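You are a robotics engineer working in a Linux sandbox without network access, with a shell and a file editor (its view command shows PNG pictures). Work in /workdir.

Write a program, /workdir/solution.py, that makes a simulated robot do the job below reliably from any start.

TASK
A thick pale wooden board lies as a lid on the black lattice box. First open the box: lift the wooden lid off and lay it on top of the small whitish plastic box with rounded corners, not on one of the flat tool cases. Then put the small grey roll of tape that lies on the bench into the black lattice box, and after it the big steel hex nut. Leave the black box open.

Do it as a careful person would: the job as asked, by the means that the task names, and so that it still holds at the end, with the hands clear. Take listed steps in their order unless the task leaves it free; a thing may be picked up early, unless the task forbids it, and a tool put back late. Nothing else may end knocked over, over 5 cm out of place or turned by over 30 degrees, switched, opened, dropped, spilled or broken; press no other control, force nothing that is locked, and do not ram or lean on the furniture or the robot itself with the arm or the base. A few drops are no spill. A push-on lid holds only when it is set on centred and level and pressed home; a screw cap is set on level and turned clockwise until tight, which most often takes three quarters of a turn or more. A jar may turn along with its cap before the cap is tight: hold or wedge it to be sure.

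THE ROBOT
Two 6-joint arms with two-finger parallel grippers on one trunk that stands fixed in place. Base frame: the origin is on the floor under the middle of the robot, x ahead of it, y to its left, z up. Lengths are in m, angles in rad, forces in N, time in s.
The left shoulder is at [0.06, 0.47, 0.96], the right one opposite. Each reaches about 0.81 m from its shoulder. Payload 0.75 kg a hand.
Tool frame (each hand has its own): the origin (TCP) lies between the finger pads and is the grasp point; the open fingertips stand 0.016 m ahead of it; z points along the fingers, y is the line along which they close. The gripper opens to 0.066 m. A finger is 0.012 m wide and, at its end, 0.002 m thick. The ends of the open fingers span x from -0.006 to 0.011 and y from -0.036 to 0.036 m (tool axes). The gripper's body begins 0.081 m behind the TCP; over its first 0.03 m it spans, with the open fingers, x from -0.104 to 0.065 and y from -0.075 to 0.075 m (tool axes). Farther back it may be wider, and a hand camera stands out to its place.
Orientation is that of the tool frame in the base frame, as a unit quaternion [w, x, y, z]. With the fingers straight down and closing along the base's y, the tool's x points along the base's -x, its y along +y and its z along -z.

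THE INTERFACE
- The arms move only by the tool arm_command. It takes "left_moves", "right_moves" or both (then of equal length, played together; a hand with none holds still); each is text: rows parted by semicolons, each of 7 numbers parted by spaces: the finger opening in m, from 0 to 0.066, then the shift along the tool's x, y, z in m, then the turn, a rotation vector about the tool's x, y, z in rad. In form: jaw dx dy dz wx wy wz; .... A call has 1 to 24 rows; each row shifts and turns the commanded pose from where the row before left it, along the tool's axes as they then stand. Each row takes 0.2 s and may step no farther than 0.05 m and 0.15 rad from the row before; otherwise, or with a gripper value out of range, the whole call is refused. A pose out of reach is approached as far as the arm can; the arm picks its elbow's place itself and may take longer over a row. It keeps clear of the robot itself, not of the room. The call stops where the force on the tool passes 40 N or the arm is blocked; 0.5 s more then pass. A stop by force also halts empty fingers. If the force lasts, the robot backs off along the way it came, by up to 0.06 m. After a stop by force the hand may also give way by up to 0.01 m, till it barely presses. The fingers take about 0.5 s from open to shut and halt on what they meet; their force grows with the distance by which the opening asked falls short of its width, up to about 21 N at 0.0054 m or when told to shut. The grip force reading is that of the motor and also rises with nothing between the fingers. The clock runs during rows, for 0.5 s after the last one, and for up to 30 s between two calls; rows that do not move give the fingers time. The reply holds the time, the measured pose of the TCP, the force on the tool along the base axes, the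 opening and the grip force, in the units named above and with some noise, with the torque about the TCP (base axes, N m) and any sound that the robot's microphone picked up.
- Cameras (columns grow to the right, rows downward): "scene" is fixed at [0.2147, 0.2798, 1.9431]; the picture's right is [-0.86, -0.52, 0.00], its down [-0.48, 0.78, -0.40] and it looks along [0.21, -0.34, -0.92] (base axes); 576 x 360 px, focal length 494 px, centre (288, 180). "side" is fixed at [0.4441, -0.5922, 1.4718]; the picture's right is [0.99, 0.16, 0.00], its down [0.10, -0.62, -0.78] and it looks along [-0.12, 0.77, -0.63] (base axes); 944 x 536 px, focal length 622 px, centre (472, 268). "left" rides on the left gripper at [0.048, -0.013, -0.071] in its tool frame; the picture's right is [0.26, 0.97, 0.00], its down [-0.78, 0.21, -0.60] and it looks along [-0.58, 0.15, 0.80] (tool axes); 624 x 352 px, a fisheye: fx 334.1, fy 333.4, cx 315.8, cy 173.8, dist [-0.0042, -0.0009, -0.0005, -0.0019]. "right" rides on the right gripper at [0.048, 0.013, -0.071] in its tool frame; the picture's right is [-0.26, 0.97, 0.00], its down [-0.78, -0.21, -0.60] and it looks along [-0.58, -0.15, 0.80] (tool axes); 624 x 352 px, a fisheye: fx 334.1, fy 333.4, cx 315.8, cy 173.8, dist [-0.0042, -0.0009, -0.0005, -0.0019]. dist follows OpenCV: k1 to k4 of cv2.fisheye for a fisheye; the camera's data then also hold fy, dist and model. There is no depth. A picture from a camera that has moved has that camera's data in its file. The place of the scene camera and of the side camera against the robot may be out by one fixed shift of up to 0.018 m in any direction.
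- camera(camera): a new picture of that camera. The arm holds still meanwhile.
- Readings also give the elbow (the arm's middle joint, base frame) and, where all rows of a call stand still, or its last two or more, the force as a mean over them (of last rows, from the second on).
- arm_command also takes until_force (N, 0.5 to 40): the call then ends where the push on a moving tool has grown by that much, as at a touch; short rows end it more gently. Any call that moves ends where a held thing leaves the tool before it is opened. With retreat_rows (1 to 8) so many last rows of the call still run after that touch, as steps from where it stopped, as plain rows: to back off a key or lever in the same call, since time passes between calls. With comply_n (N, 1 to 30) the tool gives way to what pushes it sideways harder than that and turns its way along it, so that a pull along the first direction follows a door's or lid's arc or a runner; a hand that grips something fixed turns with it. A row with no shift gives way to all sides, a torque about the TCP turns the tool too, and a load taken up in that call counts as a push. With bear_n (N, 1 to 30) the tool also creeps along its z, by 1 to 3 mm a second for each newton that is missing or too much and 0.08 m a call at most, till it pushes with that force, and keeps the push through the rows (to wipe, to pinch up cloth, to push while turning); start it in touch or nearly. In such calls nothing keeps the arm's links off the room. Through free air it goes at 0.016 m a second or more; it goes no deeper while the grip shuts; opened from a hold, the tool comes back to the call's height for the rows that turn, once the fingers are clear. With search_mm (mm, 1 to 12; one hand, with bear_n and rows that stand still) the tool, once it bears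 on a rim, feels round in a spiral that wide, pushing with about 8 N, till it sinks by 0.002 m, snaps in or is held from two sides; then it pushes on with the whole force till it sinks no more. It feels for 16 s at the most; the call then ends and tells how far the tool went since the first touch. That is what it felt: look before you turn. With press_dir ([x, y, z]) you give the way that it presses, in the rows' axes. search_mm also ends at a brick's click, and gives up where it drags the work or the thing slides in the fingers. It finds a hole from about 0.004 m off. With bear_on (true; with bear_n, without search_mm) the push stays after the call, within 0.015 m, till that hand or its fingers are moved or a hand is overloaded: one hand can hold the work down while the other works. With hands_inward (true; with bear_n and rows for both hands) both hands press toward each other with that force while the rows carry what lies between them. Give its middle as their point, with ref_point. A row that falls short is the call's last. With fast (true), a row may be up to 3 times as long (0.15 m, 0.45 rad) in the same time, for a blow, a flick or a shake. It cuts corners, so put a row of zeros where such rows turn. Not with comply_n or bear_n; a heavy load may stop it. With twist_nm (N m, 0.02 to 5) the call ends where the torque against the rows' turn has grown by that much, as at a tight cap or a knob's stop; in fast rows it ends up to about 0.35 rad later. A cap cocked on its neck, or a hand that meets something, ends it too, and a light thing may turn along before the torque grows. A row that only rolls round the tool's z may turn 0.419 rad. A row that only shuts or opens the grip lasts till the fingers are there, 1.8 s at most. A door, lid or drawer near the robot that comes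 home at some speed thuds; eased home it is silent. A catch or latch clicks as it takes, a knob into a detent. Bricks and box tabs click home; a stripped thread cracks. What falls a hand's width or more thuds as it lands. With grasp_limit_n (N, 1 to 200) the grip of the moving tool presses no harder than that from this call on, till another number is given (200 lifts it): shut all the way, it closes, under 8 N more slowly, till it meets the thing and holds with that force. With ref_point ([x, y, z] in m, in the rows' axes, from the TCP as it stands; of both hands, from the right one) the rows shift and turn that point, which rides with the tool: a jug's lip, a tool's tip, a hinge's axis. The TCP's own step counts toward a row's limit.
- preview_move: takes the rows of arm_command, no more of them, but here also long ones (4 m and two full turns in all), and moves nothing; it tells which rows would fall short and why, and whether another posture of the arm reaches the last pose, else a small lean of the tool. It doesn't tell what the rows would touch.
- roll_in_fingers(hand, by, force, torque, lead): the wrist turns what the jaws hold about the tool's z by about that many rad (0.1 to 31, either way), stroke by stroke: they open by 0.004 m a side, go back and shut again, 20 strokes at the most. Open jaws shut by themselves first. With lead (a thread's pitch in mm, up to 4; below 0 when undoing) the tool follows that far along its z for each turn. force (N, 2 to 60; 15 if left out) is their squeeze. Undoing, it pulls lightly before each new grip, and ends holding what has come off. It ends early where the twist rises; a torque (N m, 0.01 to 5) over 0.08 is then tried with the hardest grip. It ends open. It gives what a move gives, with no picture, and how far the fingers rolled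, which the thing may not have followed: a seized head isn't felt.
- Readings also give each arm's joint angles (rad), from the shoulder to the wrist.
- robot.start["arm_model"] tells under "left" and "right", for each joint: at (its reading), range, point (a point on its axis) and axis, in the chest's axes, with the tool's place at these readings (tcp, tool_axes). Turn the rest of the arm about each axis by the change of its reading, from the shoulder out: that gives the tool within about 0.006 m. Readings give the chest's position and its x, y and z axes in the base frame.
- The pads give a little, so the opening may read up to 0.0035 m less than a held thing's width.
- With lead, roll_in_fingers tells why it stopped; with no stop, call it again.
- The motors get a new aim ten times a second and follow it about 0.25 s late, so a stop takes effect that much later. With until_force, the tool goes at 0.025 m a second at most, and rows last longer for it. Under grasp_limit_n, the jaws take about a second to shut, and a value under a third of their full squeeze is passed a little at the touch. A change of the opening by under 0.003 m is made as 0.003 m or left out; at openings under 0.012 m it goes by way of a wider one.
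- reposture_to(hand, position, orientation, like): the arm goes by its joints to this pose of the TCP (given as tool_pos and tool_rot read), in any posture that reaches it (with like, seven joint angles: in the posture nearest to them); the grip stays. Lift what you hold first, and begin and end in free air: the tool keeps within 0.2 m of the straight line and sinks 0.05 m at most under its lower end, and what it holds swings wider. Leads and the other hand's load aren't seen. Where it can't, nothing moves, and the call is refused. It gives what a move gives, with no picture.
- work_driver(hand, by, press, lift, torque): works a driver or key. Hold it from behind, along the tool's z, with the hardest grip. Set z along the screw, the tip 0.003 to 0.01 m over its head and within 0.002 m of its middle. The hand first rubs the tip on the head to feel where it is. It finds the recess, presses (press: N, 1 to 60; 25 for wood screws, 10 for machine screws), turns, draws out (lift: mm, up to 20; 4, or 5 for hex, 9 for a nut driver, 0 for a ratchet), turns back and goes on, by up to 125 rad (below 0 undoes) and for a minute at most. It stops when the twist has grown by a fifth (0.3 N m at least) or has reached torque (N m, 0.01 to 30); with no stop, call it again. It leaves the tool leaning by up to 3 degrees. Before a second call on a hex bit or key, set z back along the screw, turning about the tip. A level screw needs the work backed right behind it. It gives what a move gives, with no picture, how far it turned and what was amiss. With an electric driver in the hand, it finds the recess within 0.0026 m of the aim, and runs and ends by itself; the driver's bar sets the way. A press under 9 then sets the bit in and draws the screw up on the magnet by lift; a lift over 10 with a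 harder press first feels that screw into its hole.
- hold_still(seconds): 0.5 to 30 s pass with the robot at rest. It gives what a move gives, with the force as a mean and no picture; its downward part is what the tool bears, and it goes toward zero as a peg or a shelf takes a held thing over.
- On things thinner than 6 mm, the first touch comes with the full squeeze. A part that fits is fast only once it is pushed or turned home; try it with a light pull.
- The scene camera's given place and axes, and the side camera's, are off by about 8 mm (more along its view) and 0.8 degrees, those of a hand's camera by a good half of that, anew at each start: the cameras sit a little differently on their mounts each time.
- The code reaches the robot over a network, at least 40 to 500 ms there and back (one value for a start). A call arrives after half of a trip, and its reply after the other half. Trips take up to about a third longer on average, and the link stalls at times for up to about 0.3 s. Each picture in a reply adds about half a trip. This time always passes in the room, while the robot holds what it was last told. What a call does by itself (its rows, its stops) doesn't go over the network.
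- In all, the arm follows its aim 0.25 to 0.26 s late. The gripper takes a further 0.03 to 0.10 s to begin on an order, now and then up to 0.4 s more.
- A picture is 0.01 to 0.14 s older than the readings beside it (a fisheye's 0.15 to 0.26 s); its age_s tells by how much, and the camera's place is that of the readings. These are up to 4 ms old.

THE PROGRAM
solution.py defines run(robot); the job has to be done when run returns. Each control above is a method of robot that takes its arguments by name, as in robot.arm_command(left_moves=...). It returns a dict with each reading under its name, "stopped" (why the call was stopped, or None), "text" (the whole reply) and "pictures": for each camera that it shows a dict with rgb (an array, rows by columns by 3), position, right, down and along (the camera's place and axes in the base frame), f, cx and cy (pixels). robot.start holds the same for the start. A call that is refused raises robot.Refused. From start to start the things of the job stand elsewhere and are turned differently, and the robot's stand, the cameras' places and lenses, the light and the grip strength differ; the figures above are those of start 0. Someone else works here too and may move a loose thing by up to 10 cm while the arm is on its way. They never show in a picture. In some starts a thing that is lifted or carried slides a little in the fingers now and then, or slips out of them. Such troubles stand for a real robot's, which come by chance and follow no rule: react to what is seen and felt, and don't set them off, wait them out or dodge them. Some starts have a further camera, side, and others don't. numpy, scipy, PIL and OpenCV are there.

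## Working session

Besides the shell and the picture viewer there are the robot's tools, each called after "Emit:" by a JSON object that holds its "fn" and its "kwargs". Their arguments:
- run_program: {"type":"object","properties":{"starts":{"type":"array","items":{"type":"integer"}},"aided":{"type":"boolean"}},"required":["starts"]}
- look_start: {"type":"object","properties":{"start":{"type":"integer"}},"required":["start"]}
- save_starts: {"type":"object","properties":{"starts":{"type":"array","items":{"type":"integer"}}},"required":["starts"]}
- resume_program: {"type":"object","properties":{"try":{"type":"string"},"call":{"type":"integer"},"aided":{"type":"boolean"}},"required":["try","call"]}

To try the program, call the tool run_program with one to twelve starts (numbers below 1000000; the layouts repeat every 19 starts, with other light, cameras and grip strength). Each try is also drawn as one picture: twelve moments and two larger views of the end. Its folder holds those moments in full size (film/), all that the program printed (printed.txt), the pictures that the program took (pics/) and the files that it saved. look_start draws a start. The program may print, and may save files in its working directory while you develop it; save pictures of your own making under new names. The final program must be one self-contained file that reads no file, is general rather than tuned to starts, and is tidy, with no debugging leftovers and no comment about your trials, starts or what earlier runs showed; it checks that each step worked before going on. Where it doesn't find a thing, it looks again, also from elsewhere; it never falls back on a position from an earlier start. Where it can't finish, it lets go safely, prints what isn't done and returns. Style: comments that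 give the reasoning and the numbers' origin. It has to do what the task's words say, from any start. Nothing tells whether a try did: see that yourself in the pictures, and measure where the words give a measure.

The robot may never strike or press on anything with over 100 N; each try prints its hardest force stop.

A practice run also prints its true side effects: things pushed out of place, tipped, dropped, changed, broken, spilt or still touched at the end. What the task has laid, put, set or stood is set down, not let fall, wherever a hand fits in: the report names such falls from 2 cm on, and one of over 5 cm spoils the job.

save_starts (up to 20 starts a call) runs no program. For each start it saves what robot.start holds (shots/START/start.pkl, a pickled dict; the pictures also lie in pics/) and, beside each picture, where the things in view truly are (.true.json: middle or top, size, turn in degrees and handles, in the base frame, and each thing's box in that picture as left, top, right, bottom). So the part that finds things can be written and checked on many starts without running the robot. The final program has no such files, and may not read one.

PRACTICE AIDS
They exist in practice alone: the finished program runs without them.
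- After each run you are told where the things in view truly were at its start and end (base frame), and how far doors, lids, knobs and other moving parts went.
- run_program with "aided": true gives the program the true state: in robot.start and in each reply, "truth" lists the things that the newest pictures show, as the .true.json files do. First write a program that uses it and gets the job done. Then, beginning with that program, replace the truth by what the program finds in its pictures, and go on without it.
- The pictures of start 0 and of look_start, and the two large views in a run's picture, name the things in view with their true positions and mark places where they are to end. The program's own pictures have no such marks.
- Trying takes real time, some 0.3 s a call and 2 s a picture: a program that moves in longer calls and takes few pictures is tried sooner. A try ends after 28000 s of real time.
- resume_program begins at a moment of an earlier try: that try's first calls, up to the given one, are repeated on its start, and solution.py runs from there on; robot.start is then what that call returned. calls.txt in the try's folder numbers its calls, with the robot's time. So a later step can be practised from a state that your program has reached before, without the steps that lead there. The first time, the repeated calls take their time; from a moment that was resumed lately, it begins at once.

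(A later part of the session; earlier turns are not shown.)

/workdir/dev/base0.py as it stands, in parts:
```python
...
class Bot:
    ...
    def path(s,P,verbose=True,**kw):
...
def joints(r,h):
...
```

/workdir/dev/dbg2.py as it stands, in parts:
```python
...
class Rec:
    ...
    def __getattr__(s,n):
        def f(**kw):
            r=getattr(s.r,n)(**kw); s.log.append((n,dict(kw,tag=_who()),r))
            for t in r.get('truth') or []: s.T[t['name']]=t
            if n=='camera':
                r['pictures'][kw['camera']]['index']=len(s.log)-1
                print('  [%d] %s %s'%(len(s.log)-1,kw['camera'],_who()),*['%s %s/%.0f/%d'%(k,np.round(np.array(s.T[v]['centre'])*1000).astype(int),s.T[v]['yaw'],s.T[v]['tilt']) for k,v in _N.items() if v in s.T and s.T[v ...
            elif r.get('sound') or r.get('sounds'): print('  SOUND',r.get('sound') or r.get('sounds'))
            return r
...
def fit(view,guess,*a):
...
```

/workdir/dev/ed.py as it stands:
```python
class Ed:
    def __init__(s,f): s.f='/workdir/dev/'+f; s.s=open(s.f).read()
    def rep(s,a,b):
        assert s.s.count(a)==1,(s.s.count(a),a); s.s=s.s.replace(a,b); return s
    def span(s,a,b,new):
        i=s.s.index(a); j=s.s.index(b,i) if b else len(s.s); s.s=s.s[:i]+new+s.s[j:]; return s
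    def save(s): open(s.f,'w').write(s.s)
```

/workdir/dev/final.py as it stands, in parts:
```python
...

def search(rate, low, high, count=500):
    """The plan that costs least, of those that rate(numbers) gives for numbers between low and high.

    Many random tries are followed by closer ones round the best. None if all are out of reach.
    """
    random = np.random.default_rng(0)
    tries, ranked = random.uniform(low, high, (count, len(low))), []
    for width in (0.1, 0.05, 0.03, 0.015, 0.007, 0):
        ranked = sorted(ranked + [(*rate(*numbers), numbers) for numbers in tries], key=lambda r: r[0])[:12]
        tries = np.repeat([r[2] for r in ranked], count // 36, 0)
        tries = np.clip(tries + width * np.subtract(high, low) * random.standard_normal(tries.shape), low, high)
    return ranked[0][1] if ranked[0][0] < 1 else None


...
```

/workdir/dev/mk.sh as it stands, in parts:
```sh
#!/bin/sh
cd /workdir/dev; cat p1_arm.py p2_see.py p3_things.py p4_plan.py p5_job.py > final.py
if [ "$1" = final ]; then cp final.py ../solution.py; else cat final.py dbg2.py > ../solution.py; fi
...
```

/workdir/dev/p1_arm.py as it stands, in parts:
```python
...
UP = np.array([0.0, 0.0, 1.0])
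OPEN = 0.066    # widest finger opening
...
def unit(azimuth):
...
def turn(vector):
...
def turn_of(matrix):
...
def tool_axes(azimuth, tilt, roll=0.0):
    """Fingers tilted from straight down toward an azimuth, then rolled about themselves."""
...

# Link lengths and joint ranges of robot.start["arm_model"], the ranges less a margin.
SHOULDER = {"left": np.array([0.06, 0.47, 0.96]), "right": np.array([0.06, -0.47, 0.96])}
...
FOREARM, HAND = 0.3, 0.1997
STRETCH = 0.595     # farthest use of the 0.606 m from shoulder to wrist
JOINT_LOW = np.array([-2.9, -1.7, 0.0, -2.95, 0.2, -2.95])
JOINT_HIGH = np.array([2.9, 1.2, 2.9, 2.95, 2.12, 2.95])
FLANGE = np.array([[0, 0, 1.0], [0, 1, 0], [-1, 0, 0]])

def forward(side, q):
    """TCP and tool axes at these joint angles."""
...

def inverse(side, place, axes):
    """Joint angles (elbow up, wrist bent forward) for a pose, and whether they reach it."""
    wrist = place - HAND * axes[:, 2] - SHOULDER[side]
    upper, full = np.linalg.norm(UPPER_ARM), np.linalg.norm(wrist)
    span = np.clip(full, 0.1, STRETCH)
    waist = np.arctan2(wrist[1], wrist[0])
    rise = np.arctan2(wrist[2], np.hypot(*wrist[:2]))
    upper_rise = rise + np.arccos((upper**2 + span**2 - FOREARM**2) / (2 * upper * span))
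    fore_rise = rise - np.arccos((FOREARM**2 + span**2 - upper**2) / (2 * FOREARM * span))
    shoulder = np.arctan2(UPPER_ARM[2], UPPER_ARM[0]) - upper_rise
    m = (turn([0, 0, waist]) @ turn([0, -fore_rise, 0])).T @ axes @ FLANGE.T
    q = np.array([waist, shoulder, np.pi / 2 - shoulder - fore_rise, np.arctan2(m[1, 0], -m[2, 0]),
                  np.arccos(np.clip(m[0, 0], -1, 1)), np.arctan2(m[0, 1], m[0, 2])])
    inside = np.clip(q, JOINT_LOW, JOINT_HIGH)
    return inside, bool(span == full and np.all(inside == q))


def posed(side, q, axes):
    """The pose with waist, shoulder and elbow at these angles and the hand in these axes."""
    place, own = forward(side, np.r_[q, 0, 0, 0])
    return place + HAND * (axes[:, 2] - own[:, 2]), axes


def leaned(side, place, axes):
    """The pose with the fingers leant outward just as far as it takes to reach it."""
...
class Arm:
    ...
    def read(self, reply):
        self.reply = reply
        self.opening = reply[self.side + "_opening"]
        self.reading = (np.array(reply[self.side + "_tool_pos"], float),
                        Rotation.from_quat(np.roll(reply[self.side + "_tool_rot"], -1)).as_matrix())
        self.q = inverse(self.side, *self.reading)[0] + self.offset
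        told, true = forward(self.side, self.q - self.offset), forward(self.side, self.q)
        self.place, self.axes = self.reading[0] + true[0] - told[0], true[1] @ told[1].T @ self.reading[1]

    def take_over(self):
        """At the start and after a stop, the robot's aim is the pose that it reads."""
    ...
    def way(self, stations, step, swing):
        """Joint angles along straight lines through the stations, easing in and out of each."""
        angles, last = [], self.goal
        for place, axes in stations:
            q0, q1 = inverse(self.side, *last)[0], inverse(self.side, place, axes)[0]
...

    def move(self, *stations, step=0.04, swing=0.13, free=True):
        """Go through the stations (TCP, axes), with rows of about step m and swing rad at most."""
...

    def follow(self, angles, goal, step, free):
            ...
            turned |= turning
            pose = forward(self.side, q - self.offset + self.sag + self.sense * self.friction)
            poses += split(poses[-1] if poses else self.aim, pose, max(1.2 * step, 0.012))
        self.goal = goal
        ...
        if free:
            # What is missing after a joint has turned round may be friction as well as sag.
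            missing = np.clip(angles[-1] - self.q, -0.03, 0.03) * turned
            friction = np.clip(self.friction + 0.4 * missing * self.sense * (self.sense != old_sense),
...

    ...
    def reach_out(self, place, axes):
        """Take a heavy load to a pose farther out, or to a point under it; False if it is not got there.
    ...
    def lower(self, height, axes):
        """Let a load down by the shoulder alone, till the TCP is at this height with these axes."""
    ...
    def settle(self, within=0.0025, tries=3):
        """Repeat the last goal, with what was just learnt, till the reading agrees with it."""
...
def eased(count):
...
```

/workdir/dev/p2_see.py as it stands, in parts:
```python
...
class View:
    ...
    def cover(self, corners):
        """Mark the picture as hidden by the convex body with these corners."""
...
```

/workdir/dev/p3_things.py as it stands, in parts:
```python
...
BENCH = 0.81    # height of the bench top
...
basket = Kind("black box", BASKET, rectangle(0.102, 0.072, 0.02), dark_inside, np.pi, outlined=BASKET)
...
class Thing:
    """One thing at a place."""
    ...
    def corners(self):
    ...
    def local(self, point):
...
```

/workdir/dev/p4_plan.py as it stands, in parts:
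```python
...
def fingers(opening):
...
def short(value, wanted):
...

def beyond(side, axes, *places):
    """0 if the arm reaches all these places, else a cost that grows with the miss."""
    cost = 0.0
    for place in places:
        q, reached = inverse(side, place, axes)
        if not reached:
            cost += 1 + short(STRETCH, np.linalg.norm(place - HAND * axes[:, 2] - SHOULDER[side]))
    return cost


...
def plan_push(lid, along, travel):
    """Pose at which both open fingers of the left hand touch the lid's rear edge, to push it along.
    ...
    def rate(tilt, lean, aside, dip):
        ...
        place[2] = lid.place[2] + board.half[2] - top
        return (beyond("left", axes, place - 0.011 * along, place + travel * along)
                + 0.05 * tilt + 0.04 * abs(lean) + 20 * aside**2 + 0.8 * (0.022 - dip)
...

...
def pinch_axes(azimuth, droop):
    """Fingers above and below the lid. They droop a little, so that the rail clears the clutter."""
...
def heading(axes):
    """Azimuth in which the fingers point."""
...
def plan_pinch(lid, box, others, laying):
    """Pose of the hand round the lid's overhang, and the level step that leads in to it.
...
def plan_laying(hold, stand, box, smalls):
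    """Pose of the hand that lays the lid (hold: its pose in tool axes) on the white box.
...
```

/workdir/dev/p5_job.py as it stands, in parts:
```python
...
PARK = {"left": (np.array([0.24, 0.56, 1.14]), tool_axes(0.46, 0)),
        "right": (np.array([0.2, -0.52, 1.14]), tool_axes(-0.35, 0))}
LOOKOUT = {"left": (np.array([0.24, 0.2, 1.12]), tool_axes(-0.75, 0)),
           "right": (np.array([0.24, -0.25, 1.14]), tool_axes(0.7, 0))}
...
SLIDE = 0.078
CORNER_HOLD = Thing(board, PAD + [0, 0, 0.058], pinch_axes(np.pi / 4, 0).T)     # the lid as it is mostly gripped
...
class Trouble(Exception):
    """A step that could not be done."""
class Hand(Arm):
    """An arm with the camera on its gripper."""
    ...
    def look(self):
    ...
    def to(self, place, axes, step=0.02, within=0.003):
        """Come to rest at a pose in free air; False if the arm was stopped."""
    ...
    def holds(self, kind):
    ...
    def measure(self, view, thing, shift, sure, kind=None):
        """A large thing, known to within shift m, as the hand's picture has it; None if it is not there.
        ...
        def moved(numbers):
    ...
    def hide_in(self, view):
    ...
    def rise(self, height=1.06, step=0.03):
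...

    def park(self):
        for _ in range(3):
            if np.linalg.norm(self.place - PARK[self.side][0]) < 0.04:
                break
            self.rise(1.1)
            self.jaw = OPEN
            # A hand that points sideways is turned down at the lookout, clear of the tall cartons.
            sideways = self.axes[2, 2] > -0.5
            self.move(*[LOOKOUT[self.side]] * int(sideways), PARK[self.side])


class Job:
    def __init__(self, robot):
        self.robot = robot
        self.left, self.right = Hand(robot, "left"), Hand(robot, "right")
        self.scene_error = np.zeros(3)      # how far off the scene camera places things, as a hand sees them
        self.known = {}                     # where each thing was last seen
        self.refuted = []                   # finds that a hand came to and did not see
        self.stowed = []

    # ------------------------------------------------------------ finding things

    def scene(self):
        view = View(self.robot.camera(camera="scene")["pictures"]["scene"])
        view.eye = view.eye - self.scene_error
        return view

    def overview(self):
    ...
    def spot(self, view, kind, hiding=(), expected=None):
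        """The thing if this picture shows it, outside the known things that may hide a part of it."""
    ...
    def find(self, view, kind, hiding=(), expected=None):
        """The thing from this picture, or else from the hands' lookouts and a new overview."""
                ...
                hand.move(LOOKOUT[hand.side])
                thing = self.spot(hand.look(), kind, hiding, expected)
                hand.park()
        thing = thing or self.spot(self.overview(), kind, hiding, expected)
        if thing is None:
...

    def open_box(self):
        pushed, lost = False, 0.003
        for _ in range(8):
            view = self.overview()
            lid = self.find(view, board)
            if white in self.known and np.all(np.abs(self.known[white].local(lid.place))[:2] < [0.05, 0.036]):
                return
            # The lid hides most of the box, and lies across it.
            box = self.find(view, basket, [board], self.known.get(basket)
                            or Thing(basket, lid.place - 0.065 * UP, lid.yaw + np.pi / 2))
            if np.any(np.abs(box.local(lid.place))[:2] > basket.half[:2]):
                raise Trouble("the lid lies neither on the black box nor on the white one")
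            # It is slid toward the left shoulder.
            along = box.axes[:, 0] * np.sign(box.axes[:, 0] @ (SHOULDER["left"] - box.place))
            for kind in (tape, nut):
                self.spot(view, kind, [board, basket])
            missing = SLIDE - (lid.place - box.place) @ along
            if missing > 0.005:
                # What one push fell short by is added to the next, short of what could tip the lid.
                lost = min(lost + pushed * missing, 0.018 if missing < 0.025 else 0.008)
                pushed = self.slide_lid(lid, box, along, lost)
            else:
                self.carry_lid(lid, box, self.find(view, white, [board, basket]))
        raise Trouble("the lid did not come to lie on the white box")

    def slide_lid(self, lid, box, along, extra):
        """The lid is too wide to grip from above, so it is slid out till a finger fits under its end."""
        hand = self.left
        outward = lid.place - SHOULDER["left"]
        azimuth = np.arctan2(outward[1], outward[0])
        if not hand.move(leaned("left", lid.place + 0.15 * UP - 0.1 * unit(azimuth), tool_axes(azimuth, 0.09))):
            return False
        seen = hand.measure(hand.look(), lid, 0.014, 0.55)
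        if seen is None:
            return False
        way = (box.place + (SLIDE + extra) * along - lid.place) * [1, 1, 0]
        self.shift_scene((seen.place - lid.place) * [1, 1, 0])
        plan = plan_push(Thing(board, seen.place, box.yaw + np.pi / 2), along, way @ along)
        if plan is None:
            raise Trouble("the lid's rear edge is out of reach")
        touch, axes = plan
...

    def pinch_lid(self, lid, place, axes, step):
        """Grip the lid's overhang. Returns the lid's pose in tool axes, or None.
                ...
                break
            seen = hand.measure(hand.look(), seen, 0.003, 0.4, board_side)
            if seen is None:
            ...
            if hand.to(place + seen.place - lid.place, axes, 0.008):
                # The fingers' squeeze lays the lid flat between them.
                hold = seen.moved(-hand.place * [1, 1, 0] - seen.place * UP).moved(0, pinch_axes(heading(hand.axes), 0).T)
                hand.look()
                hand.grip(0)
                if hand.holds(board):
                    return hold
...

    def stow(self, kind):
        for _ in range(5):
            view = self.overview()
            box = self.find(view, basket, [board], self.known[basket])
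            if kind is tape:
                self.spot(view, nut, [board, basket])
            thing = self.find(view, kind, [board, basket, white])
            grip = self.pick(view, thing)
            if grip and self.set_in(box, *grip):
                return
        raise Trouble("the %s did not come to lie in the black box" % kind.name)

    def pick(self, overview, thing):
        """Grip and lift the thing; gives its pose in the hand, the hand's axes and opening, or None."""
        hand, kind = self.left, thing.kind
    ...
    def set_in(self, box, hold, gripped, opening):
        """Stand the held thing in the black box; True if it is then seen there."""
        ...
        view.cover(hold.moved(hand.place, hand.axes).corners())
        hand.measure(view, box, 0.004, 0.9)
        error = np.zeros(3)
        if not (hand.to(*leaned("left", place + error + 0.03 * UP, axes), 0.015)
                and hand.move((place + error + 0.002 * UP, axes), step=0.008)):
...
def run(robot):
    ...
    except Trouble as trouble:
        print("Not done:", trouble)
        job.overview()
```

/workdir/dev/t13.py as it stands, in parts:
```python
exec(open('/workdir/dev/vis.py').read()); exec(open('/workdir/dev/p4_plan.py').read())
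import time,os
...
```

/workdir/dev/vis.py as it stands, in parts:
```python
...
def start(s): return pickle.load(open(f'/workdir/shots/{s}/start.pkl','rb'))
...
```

View /workdir/dev/m1.png

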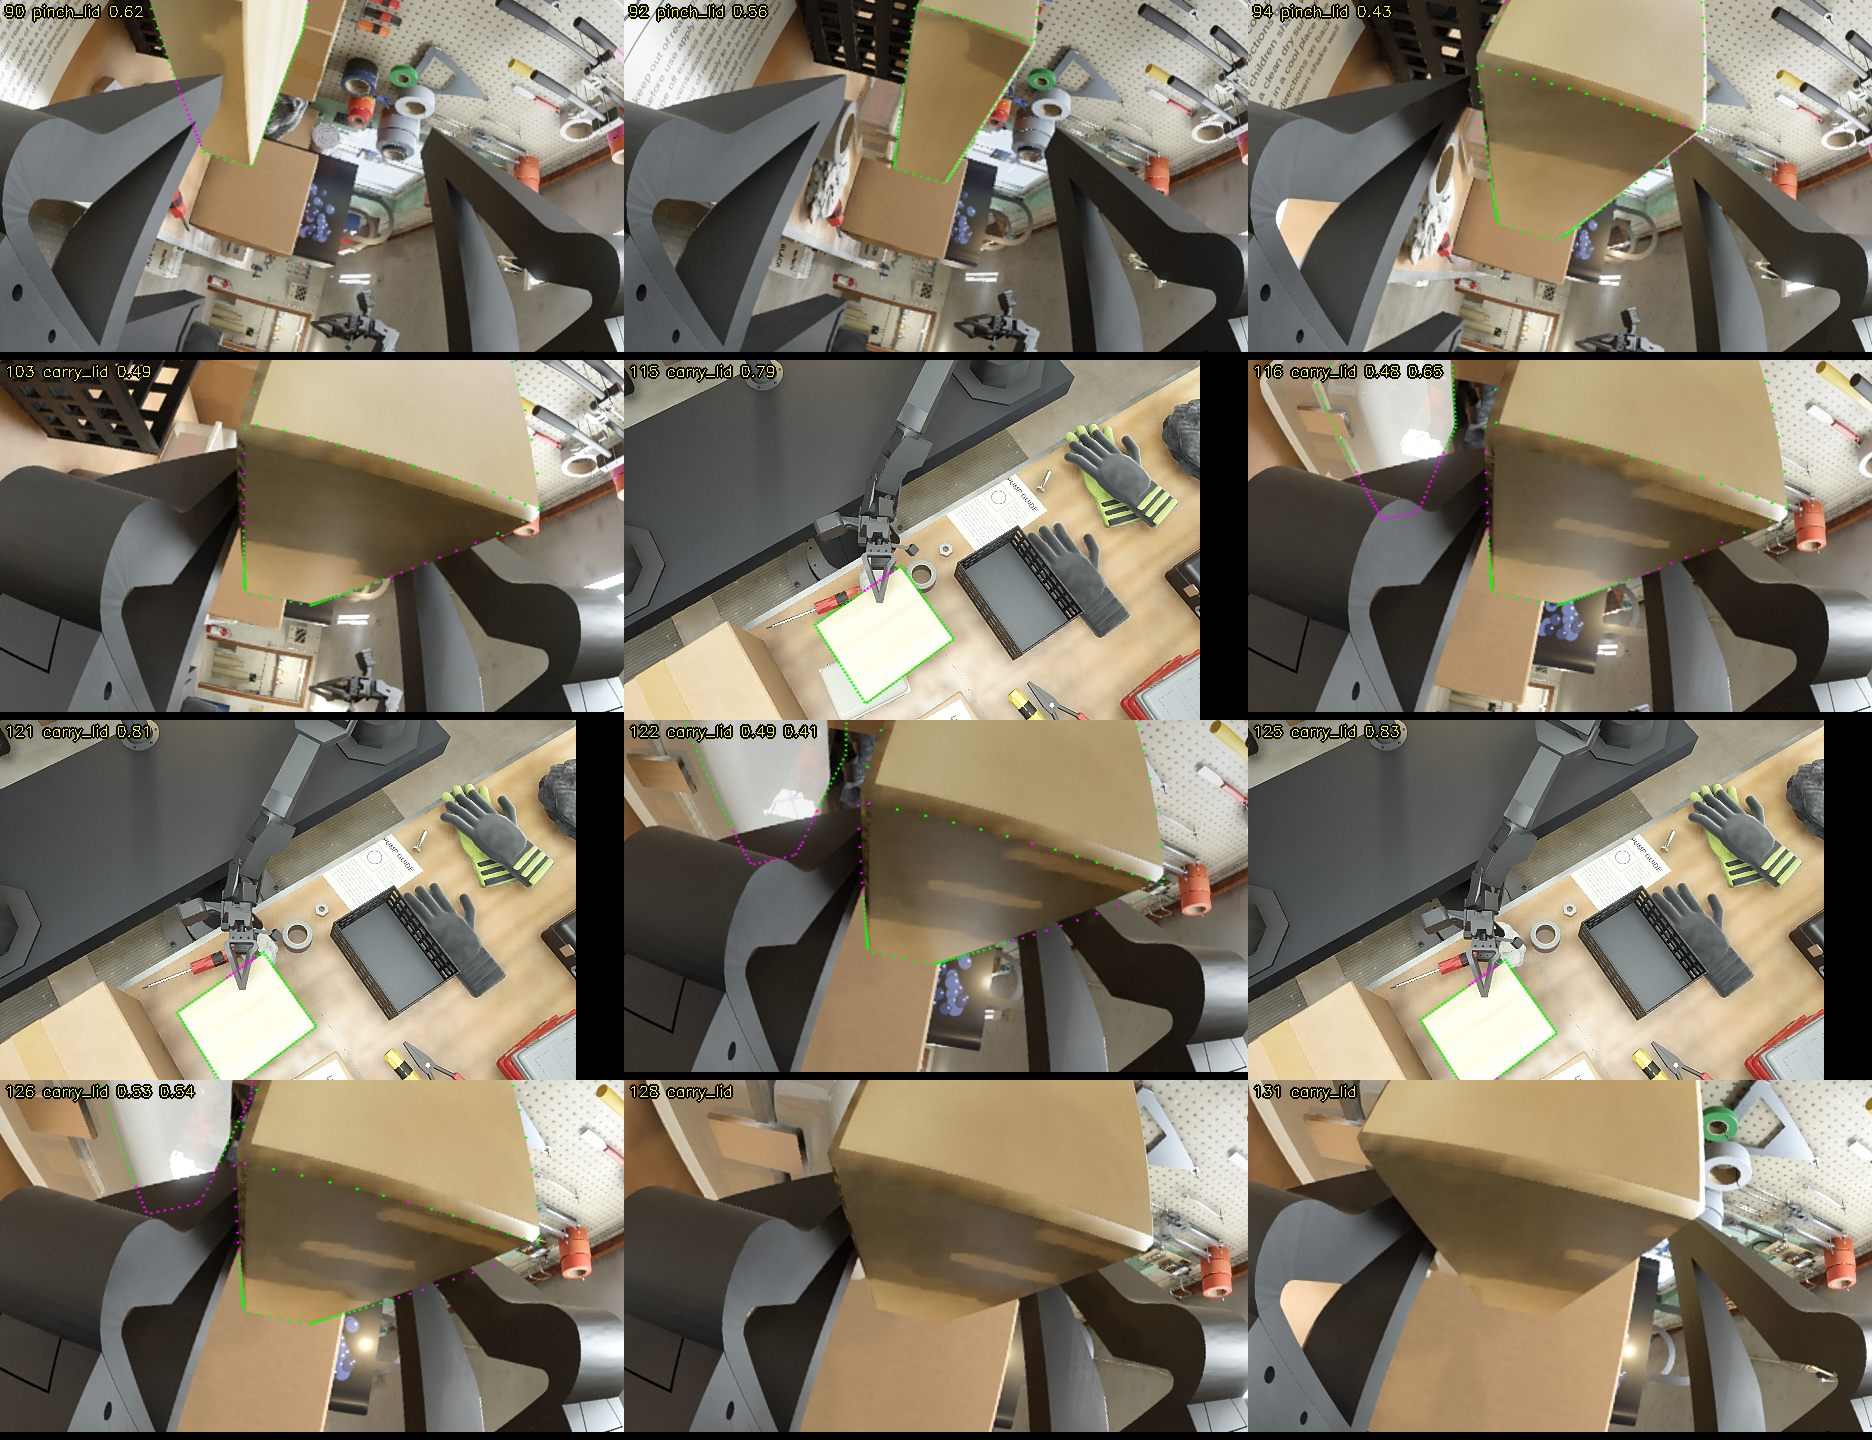

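```bash
cd /workdir/dev; cat > /tmp/e.py <<'E'
import sys; sys.path.insert(0,'/workdir/dev')
from ed import Ed
e=Ed('p1_arm.py')
e.rep('''JOINT_LOW = np.array([-2.9, -1.7, 0.0, -2.95, 0.2, -2.95])
JOINT_HIGH = np.array([2.9, 1.2, 2.9, 2.95, 2.12, 2.95])
''','''JOINT_LOW = np.array([-2.9, -1.7, 0.0, -2.85, 0.2, -2.9])
JOINT_HIGH = np.array([2.9, 1.15, 2.9, 2.85, 2.12, 2.9])
JOINT_END = np.array([3.04, 1.21, 3.09, 3.04, 2.19, 3.04])      # the upper ends themselves
''')
e.rep('''    """Joint angles (elbow up, wrist bent forward) for a pose, and whether they reach it."""''','''    """Joint angles (elbow up, wrist bent forward) for a pose, and whether it is well within reach."""''')
e.rep("span = np.clip(full, 0.1, STRETCH)","span = np.clip(full, 0.03, upper + FOREARM - 0.003)")
e.rep('''    inside = np.clip(q, JOINT_LOW, JOINT_HIGH)
    return inside, bool(span == full and np.all(inside == q))
''','''    return q, bool(full < STRETCH and np.all((JOINT_LOW < q) & (q < JOINT_HIGH)))
''')
e.rep('''            pose = forward(self.side, q - self.offset + self.sag + self.sense * self.friction)
''','''            order = q - self.offset + self.sag + self.sense * self.friction
            pose = forward(self.side, np.clip(order, JOINT_LOW - 0.14, JOINT_END))
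''')
e.rep("missing = np.clip(angles[-1] - self.q, -0.03, 0.03) * turned","missing = np.clip(angles[-1] - self.q, -0.03, 0.03) * turned * (order < JOINT_END)")
e.save()

e=Ed('p4_plan.py')
e.rep('''def beyond(side, axes, *places):
    """0 if the arm reaches all these places, else a cost that grows with the miss."""
    cost = 0.0
    for place in places:
        q, reached = inverse(side, place, axes)
        if not reached:
            cost += 1 + short(STRETCH, np.linalg.norm(place - HAND * axes[:, 2] - SHOULDER[side]))
    return cost
''','''def beyond(axes, *places):
    """0 if the left arm reaches all these places, else a cost that grows with the miss."""
    cost = 0.0
    for place in places:
        q, reached = inverse("left", place, axes)
        # A level hand keeps its forearm rolled one way: the other way lies a half turn off, with the lid in it.
        if not reached or (axes[2, 2] > -0.3 and q[3] < 0):
            cost += 1 + short(STRETCH, np.linalg.norm(place - HAND * axes[:, 2] - SHOULDER["left"]))
    return cost
''')
e.s=e.s.replace('beyond("left", ','beyond(')
e.save()

e=Ed('p5_job.py')
e.span('''    def park(self):''','''class Job''','''    def park(self):
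        for _ in range(3):
            if np.linalg.norm(self.place - PARK[self.side][0]) < 0.04:
                break
            self.rise(1.1)
            self.jaw = OPEN
            # A hand that points sideways is turned down at the lookout, clear of the tall cartons.
            sideways = self.axes[2, 2] > -0.5
            self.move(*[LOOKOUT[self.side]] * int(sideways), PARK[self.side])

    def let_go(self):
        """Lower whatever is in the fingers till something takes it over, open, and draw back."""
        if self.jaw == 0 and self.opening > 0.003:
            self.take_over()
            while (self.goal[0][2] > BENCH and self.place[2] < self.goal[0][2] + 0.012
                   and self.move((self.goal[0] - 0.02 * UP, self.goal[1]), step=0.008, free=False)):
                pass
            self.grip(min(self.opening + 0.024, OPEN))
            self.move((self.place - 0.07 * self.axes[:, 2], self.axes), step=0.01)

    def hold_on(self, lid):
        """The lid's pose in the axes of this hand, with both of them taken as level and equally high."""
        flat = Thing(board, (lid.place - self.place) * [1, 1, 0], lid.yaw)
        return flat.moved(0, pinch_axes(heading(self.axes), 0).T)


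''')
e.span('''    def open_box(self):''','''    def pinch_lid(self''','''    def open_box(self):
        for _ in range(8):
            view = self.overview()
            lid = self.find(view, board)
            if white in self.known and np.all(np.abs(self.known[white].local(lid.place))[:2] < [0.05, 0.036]):
                return
            # The lid hides most of the box, and lies across it.
            box = self.find(view, basket, [board], self.known.get(basket)
                            or Thing(basket, lid.place - 0.065 * UP, lid.yaw + np.pi / 2))
            if np.any(np.abs(box.local(lid.place))[:2] > basket.half[:2]):
                raise Trouble("the lid lies neither on the black box nor on the white one")
            # It is slid toward the left shoulder.
            along = box.axes[:, 0] * np.sign(box.axes[:, 0] @ (SHOULDER["left"] - box.place))
            for kind in (tape, nut):
                self.spot(view, kind, [board, basket])
            if (lid.place - box.place) @ along < SLIDE - 0.006:
                self.slide_lid(lid, box, along)
            else:
                self.carry_lid(lid, box, self.find(view, white, [board, basket]))
        raise Trouble("the lid did not come to lie on the white box")

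    def slide_lid(self, lid, box, along):
        """The lid is too wide to grip from above, so it is slid out till a finger fits under its end."""
        hand = self.left
        outward = lid.place - SHOULDER["left"]
        azimuth = np.arctan2(outward[1], outward[0])
        if not hand.move(leaned("left", lid.place + 0.15 * UP - 0.1 * unit(azimuth), tool_axes(azimuth, 0.09))):
            return
        # The hand's first picture of the lid shows how far off the scene camera is.
        seen = hand.measure(hand.look(), lid, 0.004 if self.scene_error.any() else 0.014, 0.55)
        if seen is None:
            return
        shift = (seen.place - lid.place) * [1, 1, 0] * (not self.scene_error.any())
        self.shift_scene(shift)
        goal = box.place + shift + SLIDE * along
        way = (goal - seen.place) * [1, 1, 0]
        plan = plan_push(Thing(board, seen.place, box.yaw + np.pi / 2), along, way @ along)
        if plan is None:
            raise Trouble("the lid's rear edge is out of reach")
        touch, axes = plan
        clear = touch - 0.011 * along
        if hand.move((clear - 0.06 * axes[:, 2], axes), step=0.03) and hand.to(clear, axes, 0.015, 0.004):
            # A little too far would tip the lid off, so the push stops short and the camera tells the rest.
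            step = way - min(0.012, 0.5 * way @ along) * along
            for _ in range(4):
                touch = touch + step
                seen = (hand.move((touch, axes), step=0.008, free=False)
                        and hand.measure(hand.look(), seen.moved(step), 0.008, 0.55))
                if not seen or (goal - seen.place) @ along < 0.002:
                    break
                step = min((goal - seen.place) @ along, 0.015) * along
            clear = hand.goal[0] - 0.012 * along
        hand.move((clear, axes), (clear + 0.05 * UP, axes), step=0.012)

    def shift_scene(self, shift):
        self.scene_error = self.scene_error - shift
        self.known = {kind: thing.moved(shift) for kind, thing in self.known.items()}

    def carry_lid(self, lid, box, stand):
        """Take the lid by its overhang and lay it on the white box. The next overview tells if it lies there."""
        hand = self.left
        smalls = [self.known.get(tape), self.known.get(nut)]
        laying = plan_laying(CORNER_HOLD, stand, box, smalls)
        plan = laying and plan_pinch(lid, box, [stand, *smalls], heading(laying[1]))
        if plan is None:
            raise Trouble("the lid's overhang or the white box is out of reach")
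        hold = self.pinch_lid(lid, *plan)
        if hold is None:
            return
        unloaded = hand.sag.copy()
        place, axes = hand.goal
        hand.move((place + 0.07 * UP, pinch_axes(heading(axes), 0.04)), step=0.012)
        hand.settle(0.008, 1)
        # Stations short of the laying pose and above it; at each, the cameras check lid and white box.
        stations = approach = [(0.15, 0.075), (0.06, 0.075), (0.015, 0.06), (0, 0.04)]
        planned, error = None, np.zeros(3)
        for _ in range(12):
            if not hand.holds(board):
                print("The lid has left the fingers.")
                return hand.let_go()
            hold, error, stand = self.watch_lid(hold, error, stand)
            if planned is None or np.abs(np.r_[hold.place, stand.place] - planned).max() > 0.006:
                laying, planned = plan_laying(hold, stand, box, smalls), np.r_[hold.place, stand.place]
                if laying is None:
                    raise Trouble("the white box is out of reach")
            place, axes = laying[0] + error, laying[1]
            if not stations and np.linalg.norm((place - hand.place)[:2]) < 0.006:
                return self.lay_lid(place[2], axes, unloaded)
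            (back, over), *stations = stations or approach[-1:]
            outward = unit(inverse("left", place, axes)[0][0])
            hand.reach_out(place + over * UP - back * outward, pinch_axes(heading(axes), 0.04))
        raise Trouble("the lid could not be brought over the white box")

    def watch_lid(self, hold, error, stand):
        """How the lid now sits in the fingers, how far the loaded arm is off, and where the white box is.

        The scene camera sees both the lid and the white box, so its own error drops out.
        """
        hand = self.left
        carried = hold.moved(hand.place, hand.axes)
        seen = fit(hand.look(), carried, 0.005, 0.004, 0.05, 0.05, board_side)
        if seen.score > 0.4:
            carried, hold = seen, hand.hold_on(seen)
        view = self.scene()
        hand.hide_in(view)
        seen = fit(view, carried.moved(-error), 0.008, 0.002, 0.05, 0.02)
        if seen.score > 0.55:
            error = (carried.place - seen.place) * [1, 1, 0]
        view.cover(carried.moved(-error).corners())
        return hold, error, self.spot(view, white, [basket], stand) or stand

    def lay_lid(self, height, axes, unloaded):
        """Let the lid down and hand its weight over before the fingers open, or the arm would spring up."""
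        hand = self.left
        hand.lower(height, axes)
        hand.sag = unloaded
        hand.move(hand.goal, step=0.01, free=False)
        hand.grip(0.05)
        hand.grip(OPEN)
        place = np.r_[hand.place[:2], height]
        # The fingers have 0.013 m of room on either side, so the height is put right on the way out.
        for back in (0.005, 0.025, 0.075):
            hand.move((place - back * axes[:, 2], axes), step=0.008)

''')
e.rep("seen = hand.measure(hand.look(), seen, 0.003, 0.4, board_side)","seen = hand.measure(hand.look(), seen, 0.003, 0.34, board_side)")
e.span('''                # The fingers' squeeze lays''','''                hand.grip(0)
                if hand.holds(board)''','''                hold = hand.hold_on(seen)
''')
e.span('''    def stow(self, kind):''','''    def pick(self''','''    def stow(self, kind):
        for _ in range(6):
            view = self.overview()
            box = self.find(view, basket, [board], self.known[basket])
            if kind is tape:
                self.spot(view, nut, [board, basket])
            thing = self.find(view, kind, [board, basket, white])
            grip = self.pick(view, thing)
            if grip and self.set_in(box, *grip):
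                return
            self.left.let_go()
        raise Trouble("the %s did not come to lie in the black box" % kind.name)

''')
e.rep("            hand.look()\n            hand.grip(0)\n        hold = thing","            hand.grip(0)\n        hold = thing")
e.rep('''        hand.measure(view, box, 0.004, 0.9)
        error = np.zeros(3)
''','''        seen = hand.measure(view, box, 0.006, 0.5)
        if seen is None:
            return False
        error = seen.place - box.place
''')
e.rep('''        print("Not done:", trouble)
''','''        print("Not done:", trouble)
        job.left.let_go()
''')
e.save()
e=Ed('dbg2.py')
e.rep("elif r.get('sound') or r.get('sounds'): print('  SOUND',r.get('sound') or r.get('sounds'))","else:\n                for k in r:\n                    if k not in s.start and k not in('truth','taken'): print('  EXTRA',k,str(r[k])[:150])")
e.save()
E
python /tmp/e.py; sed -i 's/"left", axes/axes/' t13.py; ./mk.sh; Q=1 python t13.py
```

```text
1219 final.py
 0 push tilt 24 lean -7 cl 33 | lev 0.37 pinch dr  6 in -35/74 az -34 r 41 d 44 cl 127 | a0 -54 dr  7 q2 1.25 lay az -54 off   8 -16 fin  2 cart  18  68 bask 163 rag 11
 1 push tilt 15 lean -0 cl 42 | lev 0.41 pinch dr  7 in  23/62 az 23 r 41 d 36 cl 19 | a0 -54 dr  7 q2 1.65 lay az -55 off   7 -16 fin  2 cart  41  68 bask 159 rag 11
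 2 push tilt 13 lean -2 cl 45 | lev 0.33 pinch dr  6 in -38/80 az -39 r 41 d 48 cl 130 | a0 -45 dr  6 q2 1.06 lay az -44 off   1  12 fin  2 cart  16  38 bask 191 rag 10
 3 push tilt 17 lean  1 cl 39 | lev 0.33 pinch dr  9 in -27/80 az -27 r 55 d 47 cl 121 | a0 -45 dr  6 q2 1.41 lay az -38 off  -0  -0 fin  3 cart  41  22 bask 101 rag 10
 4 push tilt 24 lean -7 cl 33 | lev 0.37 pinch dr  6 in -19/58 az -20 r 41 d 34 cl 114 | a0 -20 dr  8 q2 1.39 lay az -19 off   2 -11 fin  2 cart 183   6 bask  32 rag 12
 5 push tilt 18 lean -1 cl 39 | lev 0.38 pinch dr  6 in   7/52 az  8 r 41 d 30 cl 64 | a0   7 dr  7 q2 1.09 lay az   8 off  -1   9 fin  2 cart 185  35 bask  31 rag 11
 6 push tilt 28 lean  7 cl 22 | lev 0.39 pinch dr 11 in -26/60 az -24 r 59 d 30 cl 107 | a0 -37 dr  7 q2 1.33 lay az -26 off   0  -0 fin  6 cart  80  28 bask  63 rag 11
 7 push tilt 18 lean -1 cl 39 | lev 0.33 pinch dr  7 in -31/70 az -30 r 41 d 40 cl 125 | a0 -41 dr  7 q2 1.15 lay az -28 off   0 -12 fin  2 cart  45  43 bask 169 rag 10
 8 push tilt 27 lean 10 cl 23 | lev 0.39 pinch dr 10 in -32/48 az -27 r 66 d 19 cl 133 | a0 -45 dr  7 q2 1.06 lay az -35 off  -0  -0 fin 11 cart  19  43 bask 114 rag 11
 9 push tilt 18 lean -1 cl 39 | lev 0.33 pinch dr  6 in -30/68 az -30 r 41 d 40 cl 125 | a0 -32 dr  7 q2 1.92 lay az -30 off  -1  12 fin  2 cart 196  52 bask  21 rag 11
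10 push tilt 33 lean 11 cl 14 | lev 0.42 pinch dr 11 in -24/60 az -24 r 54 d 32 cl 93 | a0 -34 dr  7 q2 1.07 lay az -24 off -14   3 fin  2 cart  26  77 bask 104 rag 21
11 push tilt 18 lean -1 cl 39 | lev 0.33 pinch dr  6 in -28/66 az -29 r 41 d 39 cl 124 | a0 -30 dr  8 q2 1.79 lay az -24 off   0 -15 fin  2 cart 174  54 bask  35 rag 13
12 push tilt  9 lean  0 cl 51 | lev 0.30 pinch dr  6 in -28/66 az -29 r 41 d 39 cl 124 | a0 -29 dr  8 q2 1.81 lay az -26 off  -1 -12 fin  2 cart 156  53 bask  57 rag 12
13 push tilt 18 lean -1 cl 39 | lev 0.33 pinch dr  6 in -29/68 az -30 r 41 d 40 cl 125 | a0 -30 dr  7 q2 1.35 lay az -25 off   1 -14 fin  2 cart  90  24 bask 118 rag 12
14 push tilt  9 lean  0 cl 51 | lev 0.30 pinch dr  6 in -32/70 az -33 r 41 d 42 cl 127 | a0 -33 dr  6 q2 1.36 lay az -28 off  -1  15 fin  2 cart  43 111 bask 168 rag 12
15 push tilt 39 lean -7 cl 11 | lev 0.41 pinch dr  6 in -31/68 az -31 r 41 d 40 cl 125 | a0 -46 dr  7 q2 0.79 lay az -46 off  24   1 fin  2 cart   8  45 bask 177 rag 12
16 push tilt  9 lean  0 cl 51 | lev 0.30 pinch dr  6 in -28/66 az -28 r 41 d 38 cl 123 | a0 -28 dr  6 q2 1.39 lay az -14 off -27 -17 fin  2 cart 103  44 bask  88 rag 10
17 push tilt  9 lean  0 cl 51 | lev 0.30 pinch dr  6 in -31/70 az -33 r 41 d 43 cl 127 | a0 -38 dr  7 q2 1.08 lay az -23 off -23  -1 fin  2 cart  13  94 bask 188 rag 30
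18 push tilt 13 lean -2 cl 45 | lev 0.33 pinch dr  6 in -38/80 az -39 r 41 d 48 cl 130 | a0 -44 dr  7 q2 1.40 lay az -34 off   0  14 fin  2 cart  89  63 bask 122 rag 10
```

```bash
cd /workdir/dev; cat > /tmp/e.py <<'E'
import sys; sys.path.insert(0,'/workdir/dev')
from ed import Ed
e=Ed('p1_arm.py')
e.span("JOINT_LOW =","FLANGE =",'''JOINT_LOW = np.array([-3.04, -1.8, 0.05, -3.04, -1.82, -3.04])
JOINT_HIGH = np.array([3.04, 1.21, 3.09, 3.04, 2.19, 3.04])
JOINT_MARGIN = np.array([0.14, 0.06, 0.17, 0.18, 0.07, 0.14])   # for offset, sag and corrections
''')
e.rep("# Link lengths and joint ranges of robot.start[\"arm_model\"], the ranges less a margin.","# Link lengths and joint ranges of robot.start[\"arm_model\"].")
e.rep('''def inverse(side, place, axes):
    """Joint angles (elbow up, wrist bent forward) for a pose, and whether it is well within reach."""
''','''def inverse(side, place, axes, bend=None):
    """Joint angles (elbow up) for a pose, and whether it is well within reach.

    Unless bend gives its sign, the wrist is bent down for a steep hand and up for a level one;
    that keeps the forearm's roll in the middle of its range.
    """
    bend = np.copysign(1, -0.3 - axes[2, 2] if bend is None else bend)
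''')
e.span("    q = np.array([waist","def posed",'''    q = np.array([waist, shoulder, np.pi / 2 - shoulder - fore_rise, np.arctan2(bend * m[1, 0], -bend * m[2, 0]),
                  bend * np.arccos(np.clip(m[0, 0], -1, 1)), np.arctan2(bend * m[0, 1], bend * m[0, 2])])
    # With the wrist almost straight, the least turn of the hand would spin the forearm.
    return q, bool(full < STRETCH and abs(q[4]) > 0.2 and np.all(np.minimum(q - JOINT_LOW, JOINT_HIGH - q) > JOINT_MARGIN))


''')
e.rep("np.clip(order, JOINT_LOW - 0.14, JOINT_END)","np.clip(order, JOINT_LOW, JOINT_HIGH)")
e.rep("* turned * (order < JOINT_END)","* turned * (JOINT_LOW < order) * (order < JOINT_HIGH)")
e.rep("self.q = inverse(self.side, *self.reading)[0] + self.offset",'self.q = inverse(self.side, *self.reading, reply[self.side + "_joint angles"][5])[0] + self.offset')
e.span("        angles, last = [], self.goal","    def move(",'''        angles, last, bend = [], self.goal, self.q[4]
        for place, axes in stations:
            q0, q1 = inverse(self.side, *last, bend)[0], inverse(self.side, place, axes)[0]
            count = int(1.5 * max(np.linalg.norm(place - last[0]) / step, np.abs(q1 - q0).max() / swing)) + 1
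            small = turn_of(last[1].T @ axes)
            for u in eased(count):
                q = q0 + u * (q1 - q0)
                # In a wide turn the hand turns as the joints would, which keeps the wrist in its ranges;
                # where the wrist bends over to its other side, the whole arm goes by its joints.
                between = last[1] @ turn(u * small) if np.abs(q1 - q0)[3:].max() < 1.0 else forward(self.side, q)[1]
                angles.append(q if bend * q1[4] < 0 else inverse(self.side, last[0] + u * (place - last[0]), between, bend)[0])
            last, bend = (place, axes), q1[4]
        return angles

''')
e.save()
e=Ed('p4_plan.py')
e.span("    cost = 0.0\n    for place in places:","def search",'''    return sum(1 + short(STRETCH, np.linalg.norm(place - HAND * axes[:, 2] - SHOULDER["left"]))
               for place in places if not inverse("left", place, axes)[1])


''')
e.rep("beyond(axes, place, place - 0.06 * unit(azimuth), place + 0.03 * UP)","beyond(axes, place, place - 0.06 * unit(azimuth)) + beyond(level, place + 0.07 * UP)")
e.save()
e=Ed('p5_job.py')
e.span("            # A hand that points sideways is turned down","    def let_go","            self.move(PARK[self.side])\n\n")
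e.save()
E
python /tmp/e.py; ./mk.sh; Q=1 python t13.py; cat final.py dbg2.py > ../solution.py; cat >> ../solution.py <<'E'
def _run(robot):
    h=Hand(robot,'left'); h.park()
    for az,p in ((-0.8,[.31,.25,1.05]),(-0.3,[.33,.22,1.05]),(-1.1,[.42,.28,1.05]),(-0.5,[.38,-.08,1.1])):
        h.move((np.array(p),pinch_axes(az,0.1))); print(h.q.round(2),inverse('left',*h.goal)[0].round(2),h.reply['left_joint angles'])
        h.park(); print(h.q.round(2),h.reply['left_joint angles'])
E
```

```text
1219 final.py
 0 push tilt 24 lean -7 cl 33 | lev 0.37 pinch dr  6 in -39/82 az -39 r 41 d 50 cl 131 | a0 -69 dr  7 q2 1.24 lay az -62 off   7 -13 fin  2 cart  13  63 bask 164 rag 11
 1 push tilt 15 lean -0 cl 42 | lev 0.40 pinch dr  6 in  20/60 az 20 r 41 d 34 cl 25 | a0 -69 dr  6 q2 1.62 lay az -70 off   5 -10 fin  2 cart  44  77 bask 180 rag 10
 2 push tilt 13 lean -2 cl 45 | lev 0.33 pinch dr  6 in -41/84 az -42 r 43 d 51 cl 133 | a0 -45 dr  7 q2 1.06 lay az -44 off  -0  10 fin  2 cart  16  41 bask 196 rag 11
 3 push tilt 17 lean  1 cl 39 | lev 0.34 pinch dr  6 in -39/80 az -39 r 41 d 49 cl 143 | a0 -45 dr  7 q2 1.50 lay az -50 off   3 -17 fin  2 cart  43  38 bask  99 rag 11
 4 push tilt 24 lean -7 cl 33 | lev 0.37 pinch dr  6 in -19/58 az -20 r 41 d 34 cl 114 | a0 -20 dr  8 q2 1.39 lay az -19 off   2 -11 fin  2 cart 183   6 bask  32 rag 12
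 5 push tilt 18 lean -1 cl 39 | lev 0.40 pinch dr  6 in  16/56 az 16 r 41 d 32 cl 48 | a0   7 dr  7 q2 1.07 lay az   9 off   3   8 fin  2 cart 184  38 bask  20 rag 11
 6 push tilt 28 lean  7 cl 22 | lev 0.41 pinch dr  6 in -48/82 az -49 r 41 d 49 cl 163 | a0 -37 dr  7 q2 1.44 lay az -35 off  -1 -17 fin  2 cart  65  29 bask  44 rag 11
 7 push tilt 18 lean -1 cl 39 | lev 0.33 pinch dr  6 in -41/82 az -40 r 41 d 50 cl 131 | a0 -41 dr  6 q2 1.30 lay az -35 off  -0 -15 fin  2 cart  43  42 bask 165 rag 10
 8 push tilt 27 lean 10 cl 23 | lev 0.42 pinch dr  6 in -57/82 az -57 r 42 d 50 cl 186 | a0 -45 dr  7 q2 1.17 lay az -50 off  -3   8 fin  2 cart  43  66 bask 111 rag 11
 9 push tilt 18 lean -1 cl 39 | lev 0.33 pinch dr  6 in -32/70 az -32 r 41 d 41 cl 126 | a0 -32 dr  8 q2 1.93 lay az -32 off  -3  13 fin  2 cart 194  53 bask  23 rag 12
10 push tilt 33 lean 11 cl 14 | lev 0.43 pinch dr  6 in -50/84 az -50 r 44 d 50 cl 155 | a0 -72 dr  7 q2 1.37 lay az -74 off  -5   9 fin  2 cart   7  48 bask  90 rag 11
11 push tilt 18 lean -1 cl 39 | lev 0.33 pinch dr  6 in -30/68 az -30 r 41 d 40 cl 124 | a0 -30 dr  8 q2 1.79 lay az -24 off   0 -15 fin  2 cart 173  54 bask  35 rag 13
12 push tilt  9 lean  0 cl 51 | lev 0.30 pinch dr  6 in -29/66 az -29 r 41 d 39 cl 124 | a0 -29 dr  8 q2 1.81 lay az -26 off   1 -12 fin  2 cart 154  53 bask  59 rag 12
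13 push tilt 18 lean -1 cl 39 | lev 0.33 pinch dr  6 in -30/68 az -30 r 41 d 40 cl 125 | a0 -30 dr  8 q2 1.36 lay az -26 off  -1 -14 fin  2 cart  92  24 bask 116 rag 12
14 push tilt  9 lean  0 cl 51 | lev 0.30 pinch dr  6 in -33/72 az -33 r 41 d 43 cl 127 | a0 -33 dr  6 q2 1.37 lay az -28 off   0  15 fin  2 cart  44 111 bask 167 rag 12
15 push tilt 39 lean -7 cl 11 | lev 0.40 pinch dr  6 in -39/82 az -40 r 41 d 50 cl 131 | a0 -47 dr  7 q2 0.86 lay az -48 off  25  -5 fin  2 cart  20  50 bask 178 rag 11
16 push tilt  9 lean  0 cl 51 | lev 0.30 pinch dr  6 in -28/66 az -28 r 41 d 38 cl 123 | a0 -28 dr  8 q2 1.41 lay az -15 off -27 -17 fin  2 cart 104  44 bask  88 rag 12
17 push tilt  9 lean  0 cl 51 | lev 0.30 pinch dr  6 in -34/72 az -34 r 41 d 43 cl 127 | a0 -38 dr  7 q2 1.07 lay az -23 off -22  -1 fin  2 cart  12  92 bask 186 rag 30
18 push tilt 13 lean -2 cl 45 | lev 0.33 pinch dr  6 in -41/84 az -42 r 43 d 51 cl 133 | a0 -44 dr  7 q2 1.46 lay az -38 off  -1  14 fin  2 cart  88  63 bask 123 rag 12
```

Emit:
{"fn": "run_program", "kwargs": {"starts": [7], "aided": true}}

```text
start 7: the program ran to its end; ended at 76 s after 21 calls; force stops 0; side effects: none; picture: runs/025_start7/film.png
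truly, at the start (base frame, m): shelf board middle [0.52, 0.18, 0.92], turned 90.0 degrees; screw assortment box middle [0.506, -0.143, 0.855], turned -96.0 degrees; tape roll middle [0.39, 0.05, 0.827], turned 0.0 degrees; plastic basket middle [0.52, 0.18, 0.855], turned 0.0 degrees; hex nut middle [0.366, 0.124, 0.816], turned -173.0 degrees; bundled rag middle [0.359, -0.03, 0.827], turned 0.0 degrees; screwdriver middle [0.334, -0.161, 0.821], turned 80.0 degrees; pump guide sheet middle [0.351, 0.264, 0.81], its own corners [[0.296, 0.17, 0.81], [0.416, 0.177, 0.81], [0.405, 0.357, 0.81], [0.285, 0.35, 0.811]], 100% lying open; hex bolt middle [0.348, 0.392, 0.817], turned 30.0 degrees; cardboard box middle [0.435, -0.4, 0.91], turned 2.0 degrees; work glove middle [0.549, 0.328, 0.824], turned 92.0 degrees; work glove middle [0.427, 0.533, 0.852], turned 100.0 degrees
truly, at the end (base frame, m): shelf board middle [0.52, 0.18, 0.92], turned 90.0 degrees; screw assortment box middle [0.506, -0.143, 0.855], turned -96.0 degrees; tape roll middle [0.39, 0.05, 0.827], turned 0.0 degrees; plastic basket middle [0.52, 0.18, 0.855], turned 0.0 degrees; hex nut middle [0.366, 0.124, 0.816], turned -173.0 degrees; bundled rag middle [0.359, -0.03, 0.827], turned 0.0 degrees; screwdriver middle [0.334, -0.161, 0.821], turned 80.0 degrees; heater guide sheet middle [0.72, -0.12, 0.97], its own corners [[0.819, -0.212, 0.97], [0.831, -0.043, 0.97], [0.621, -0.028, 0.97], [0.609, -0.197, 0.97]], 100% lying open; cardboard box middle [0.72, -0.12, 0.89], turned 0.0 degrees; pump guide sheet middle [0.351, 0.264, 0.81], its own corners [[0.296, 0.17, 0.81], [0.416, 0.177, 0.81], [0.405, 0.357, 0.81], [0.285, 0.35, 0.811]], 100% lying open; cardboard box middle [0.435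, -0.4, 0.91], turned 2.0 degrees; screwdriver middle [0.76, 0.088, 0.821], turned -81.0 degrees
5, 0.0, 1.766, 0.016, 1.871, -0.028]
  EXTRA left joints allow a turn about the tool's z of [2.618, -3.665]
  EXTRA left joints allow a turn about the tool's z of [2.269, -3.665]
  53.8           l [ 411  268 1050] err [ -9 -13   0] rot 2.5 F [ 0 -1  5] jaw 0.066 q2 2.33
[-0.08 -0.06  2.33  1.31 -1.12  0.72] [-0.05 -0.06  2.33  1.3  -1.11  0.74] [0.08, -0.065, 0.0, 2.334, -1.309, -1.121, -0.723]
  EXTRA left joints allow a turn about the tool's z of [2.443, -3.491]
  55.2           l [ 422  278 1097] err [ 2 -2 -3] rot 0.5 F [ 2 -1 -8] jaw 0.066 q2 2.24
  EXTRA left joints allow a turn about the tool's z of [2.793, -3.316]
  EXTRA left joints allow a turn about the tool's z of [2.967, -2.967]
  65.4           l [ 236  562 1142] err [-4  2  2] rot 1.2 F [  0   0 -10] jaw 0.066 q2 1.76
[ 0.49 -0.49  1.76 -0.01  1.87  0.01] [-0.492, -0.49, 0.0, 1.761, 0.01, 1.868, -0.014]
  EXTRA left joints allow a turn about the tool's z of [1.745, -4.363]
  EXTRA left hand out of reach, approached as far as the arm can row 9 (row 9: the arm would meet the other arm; short by 0.027 m and 0.07 rad)
  EXTRA left joints allow a turn about the tool's z of [0.873, -5.236]
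left arm stopped: out of reach
  73.6           l [ 468  -11 1172] err [0 0 0] rot 0.0 F [-10  11   1] jaw 0.066 q2 1.46
[-0.93  0.27  1.46 -1.11 -0.22  2.24] [-0.93  0.27  1.46 -1.11 -0.22  2.24] [0.93, 0.272, 0.0, 1.459, 1.119, -0.22, -2.25]
  EXTRA left hand out of reach, approached as far as the arm can row 1 (row 1: the arm would meet the other arm; short by 0.019 m and 0.035 rad)
  EXTRA left joints allow a turn about the tool's z of [0.873, -5.236]
left arm stopped: out of reach
  74.5           l [ 468  -11 1172] err [0 0 0] rot 0.0 F [-8 10  2] jaw 0.066 q2 1.46
  EXTRA left hand out of reach, approached as far as the arm can row 1 (row 1: the arm would meet the other arm; short by 0.019 m and 0.035 rad)
  EXTRA left joints allow a turn about the tool's z of [0.873, -5.236]
left arm stopped: out of reach
  75.3           l [ 468  -12 1173] err [0 0 0] rot 0.0 F [-8 10  1] jaw 0.066 q2 1.46
  EXTRA left hand out of reach, approached as far as the arm can row 1 (row 1: the arm would meet the other arm; short by 0.019 m and 0.035 rad)
  EXTRA left joints allow a turn about the tool's z of [0.873, -5.236]
left arm stopped: out of reach
  76.2           l [ 468  -12 1173] err [0 0 0] rot 0.0 F [-7 11  2] jaw 0.066 q2 1.46
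[-0.93  0.27  1.46 -1.12 -0.22  2.25] [0.93, 0.274, 0.0, 1.457, 1.119, -0.222, -2.25]
```

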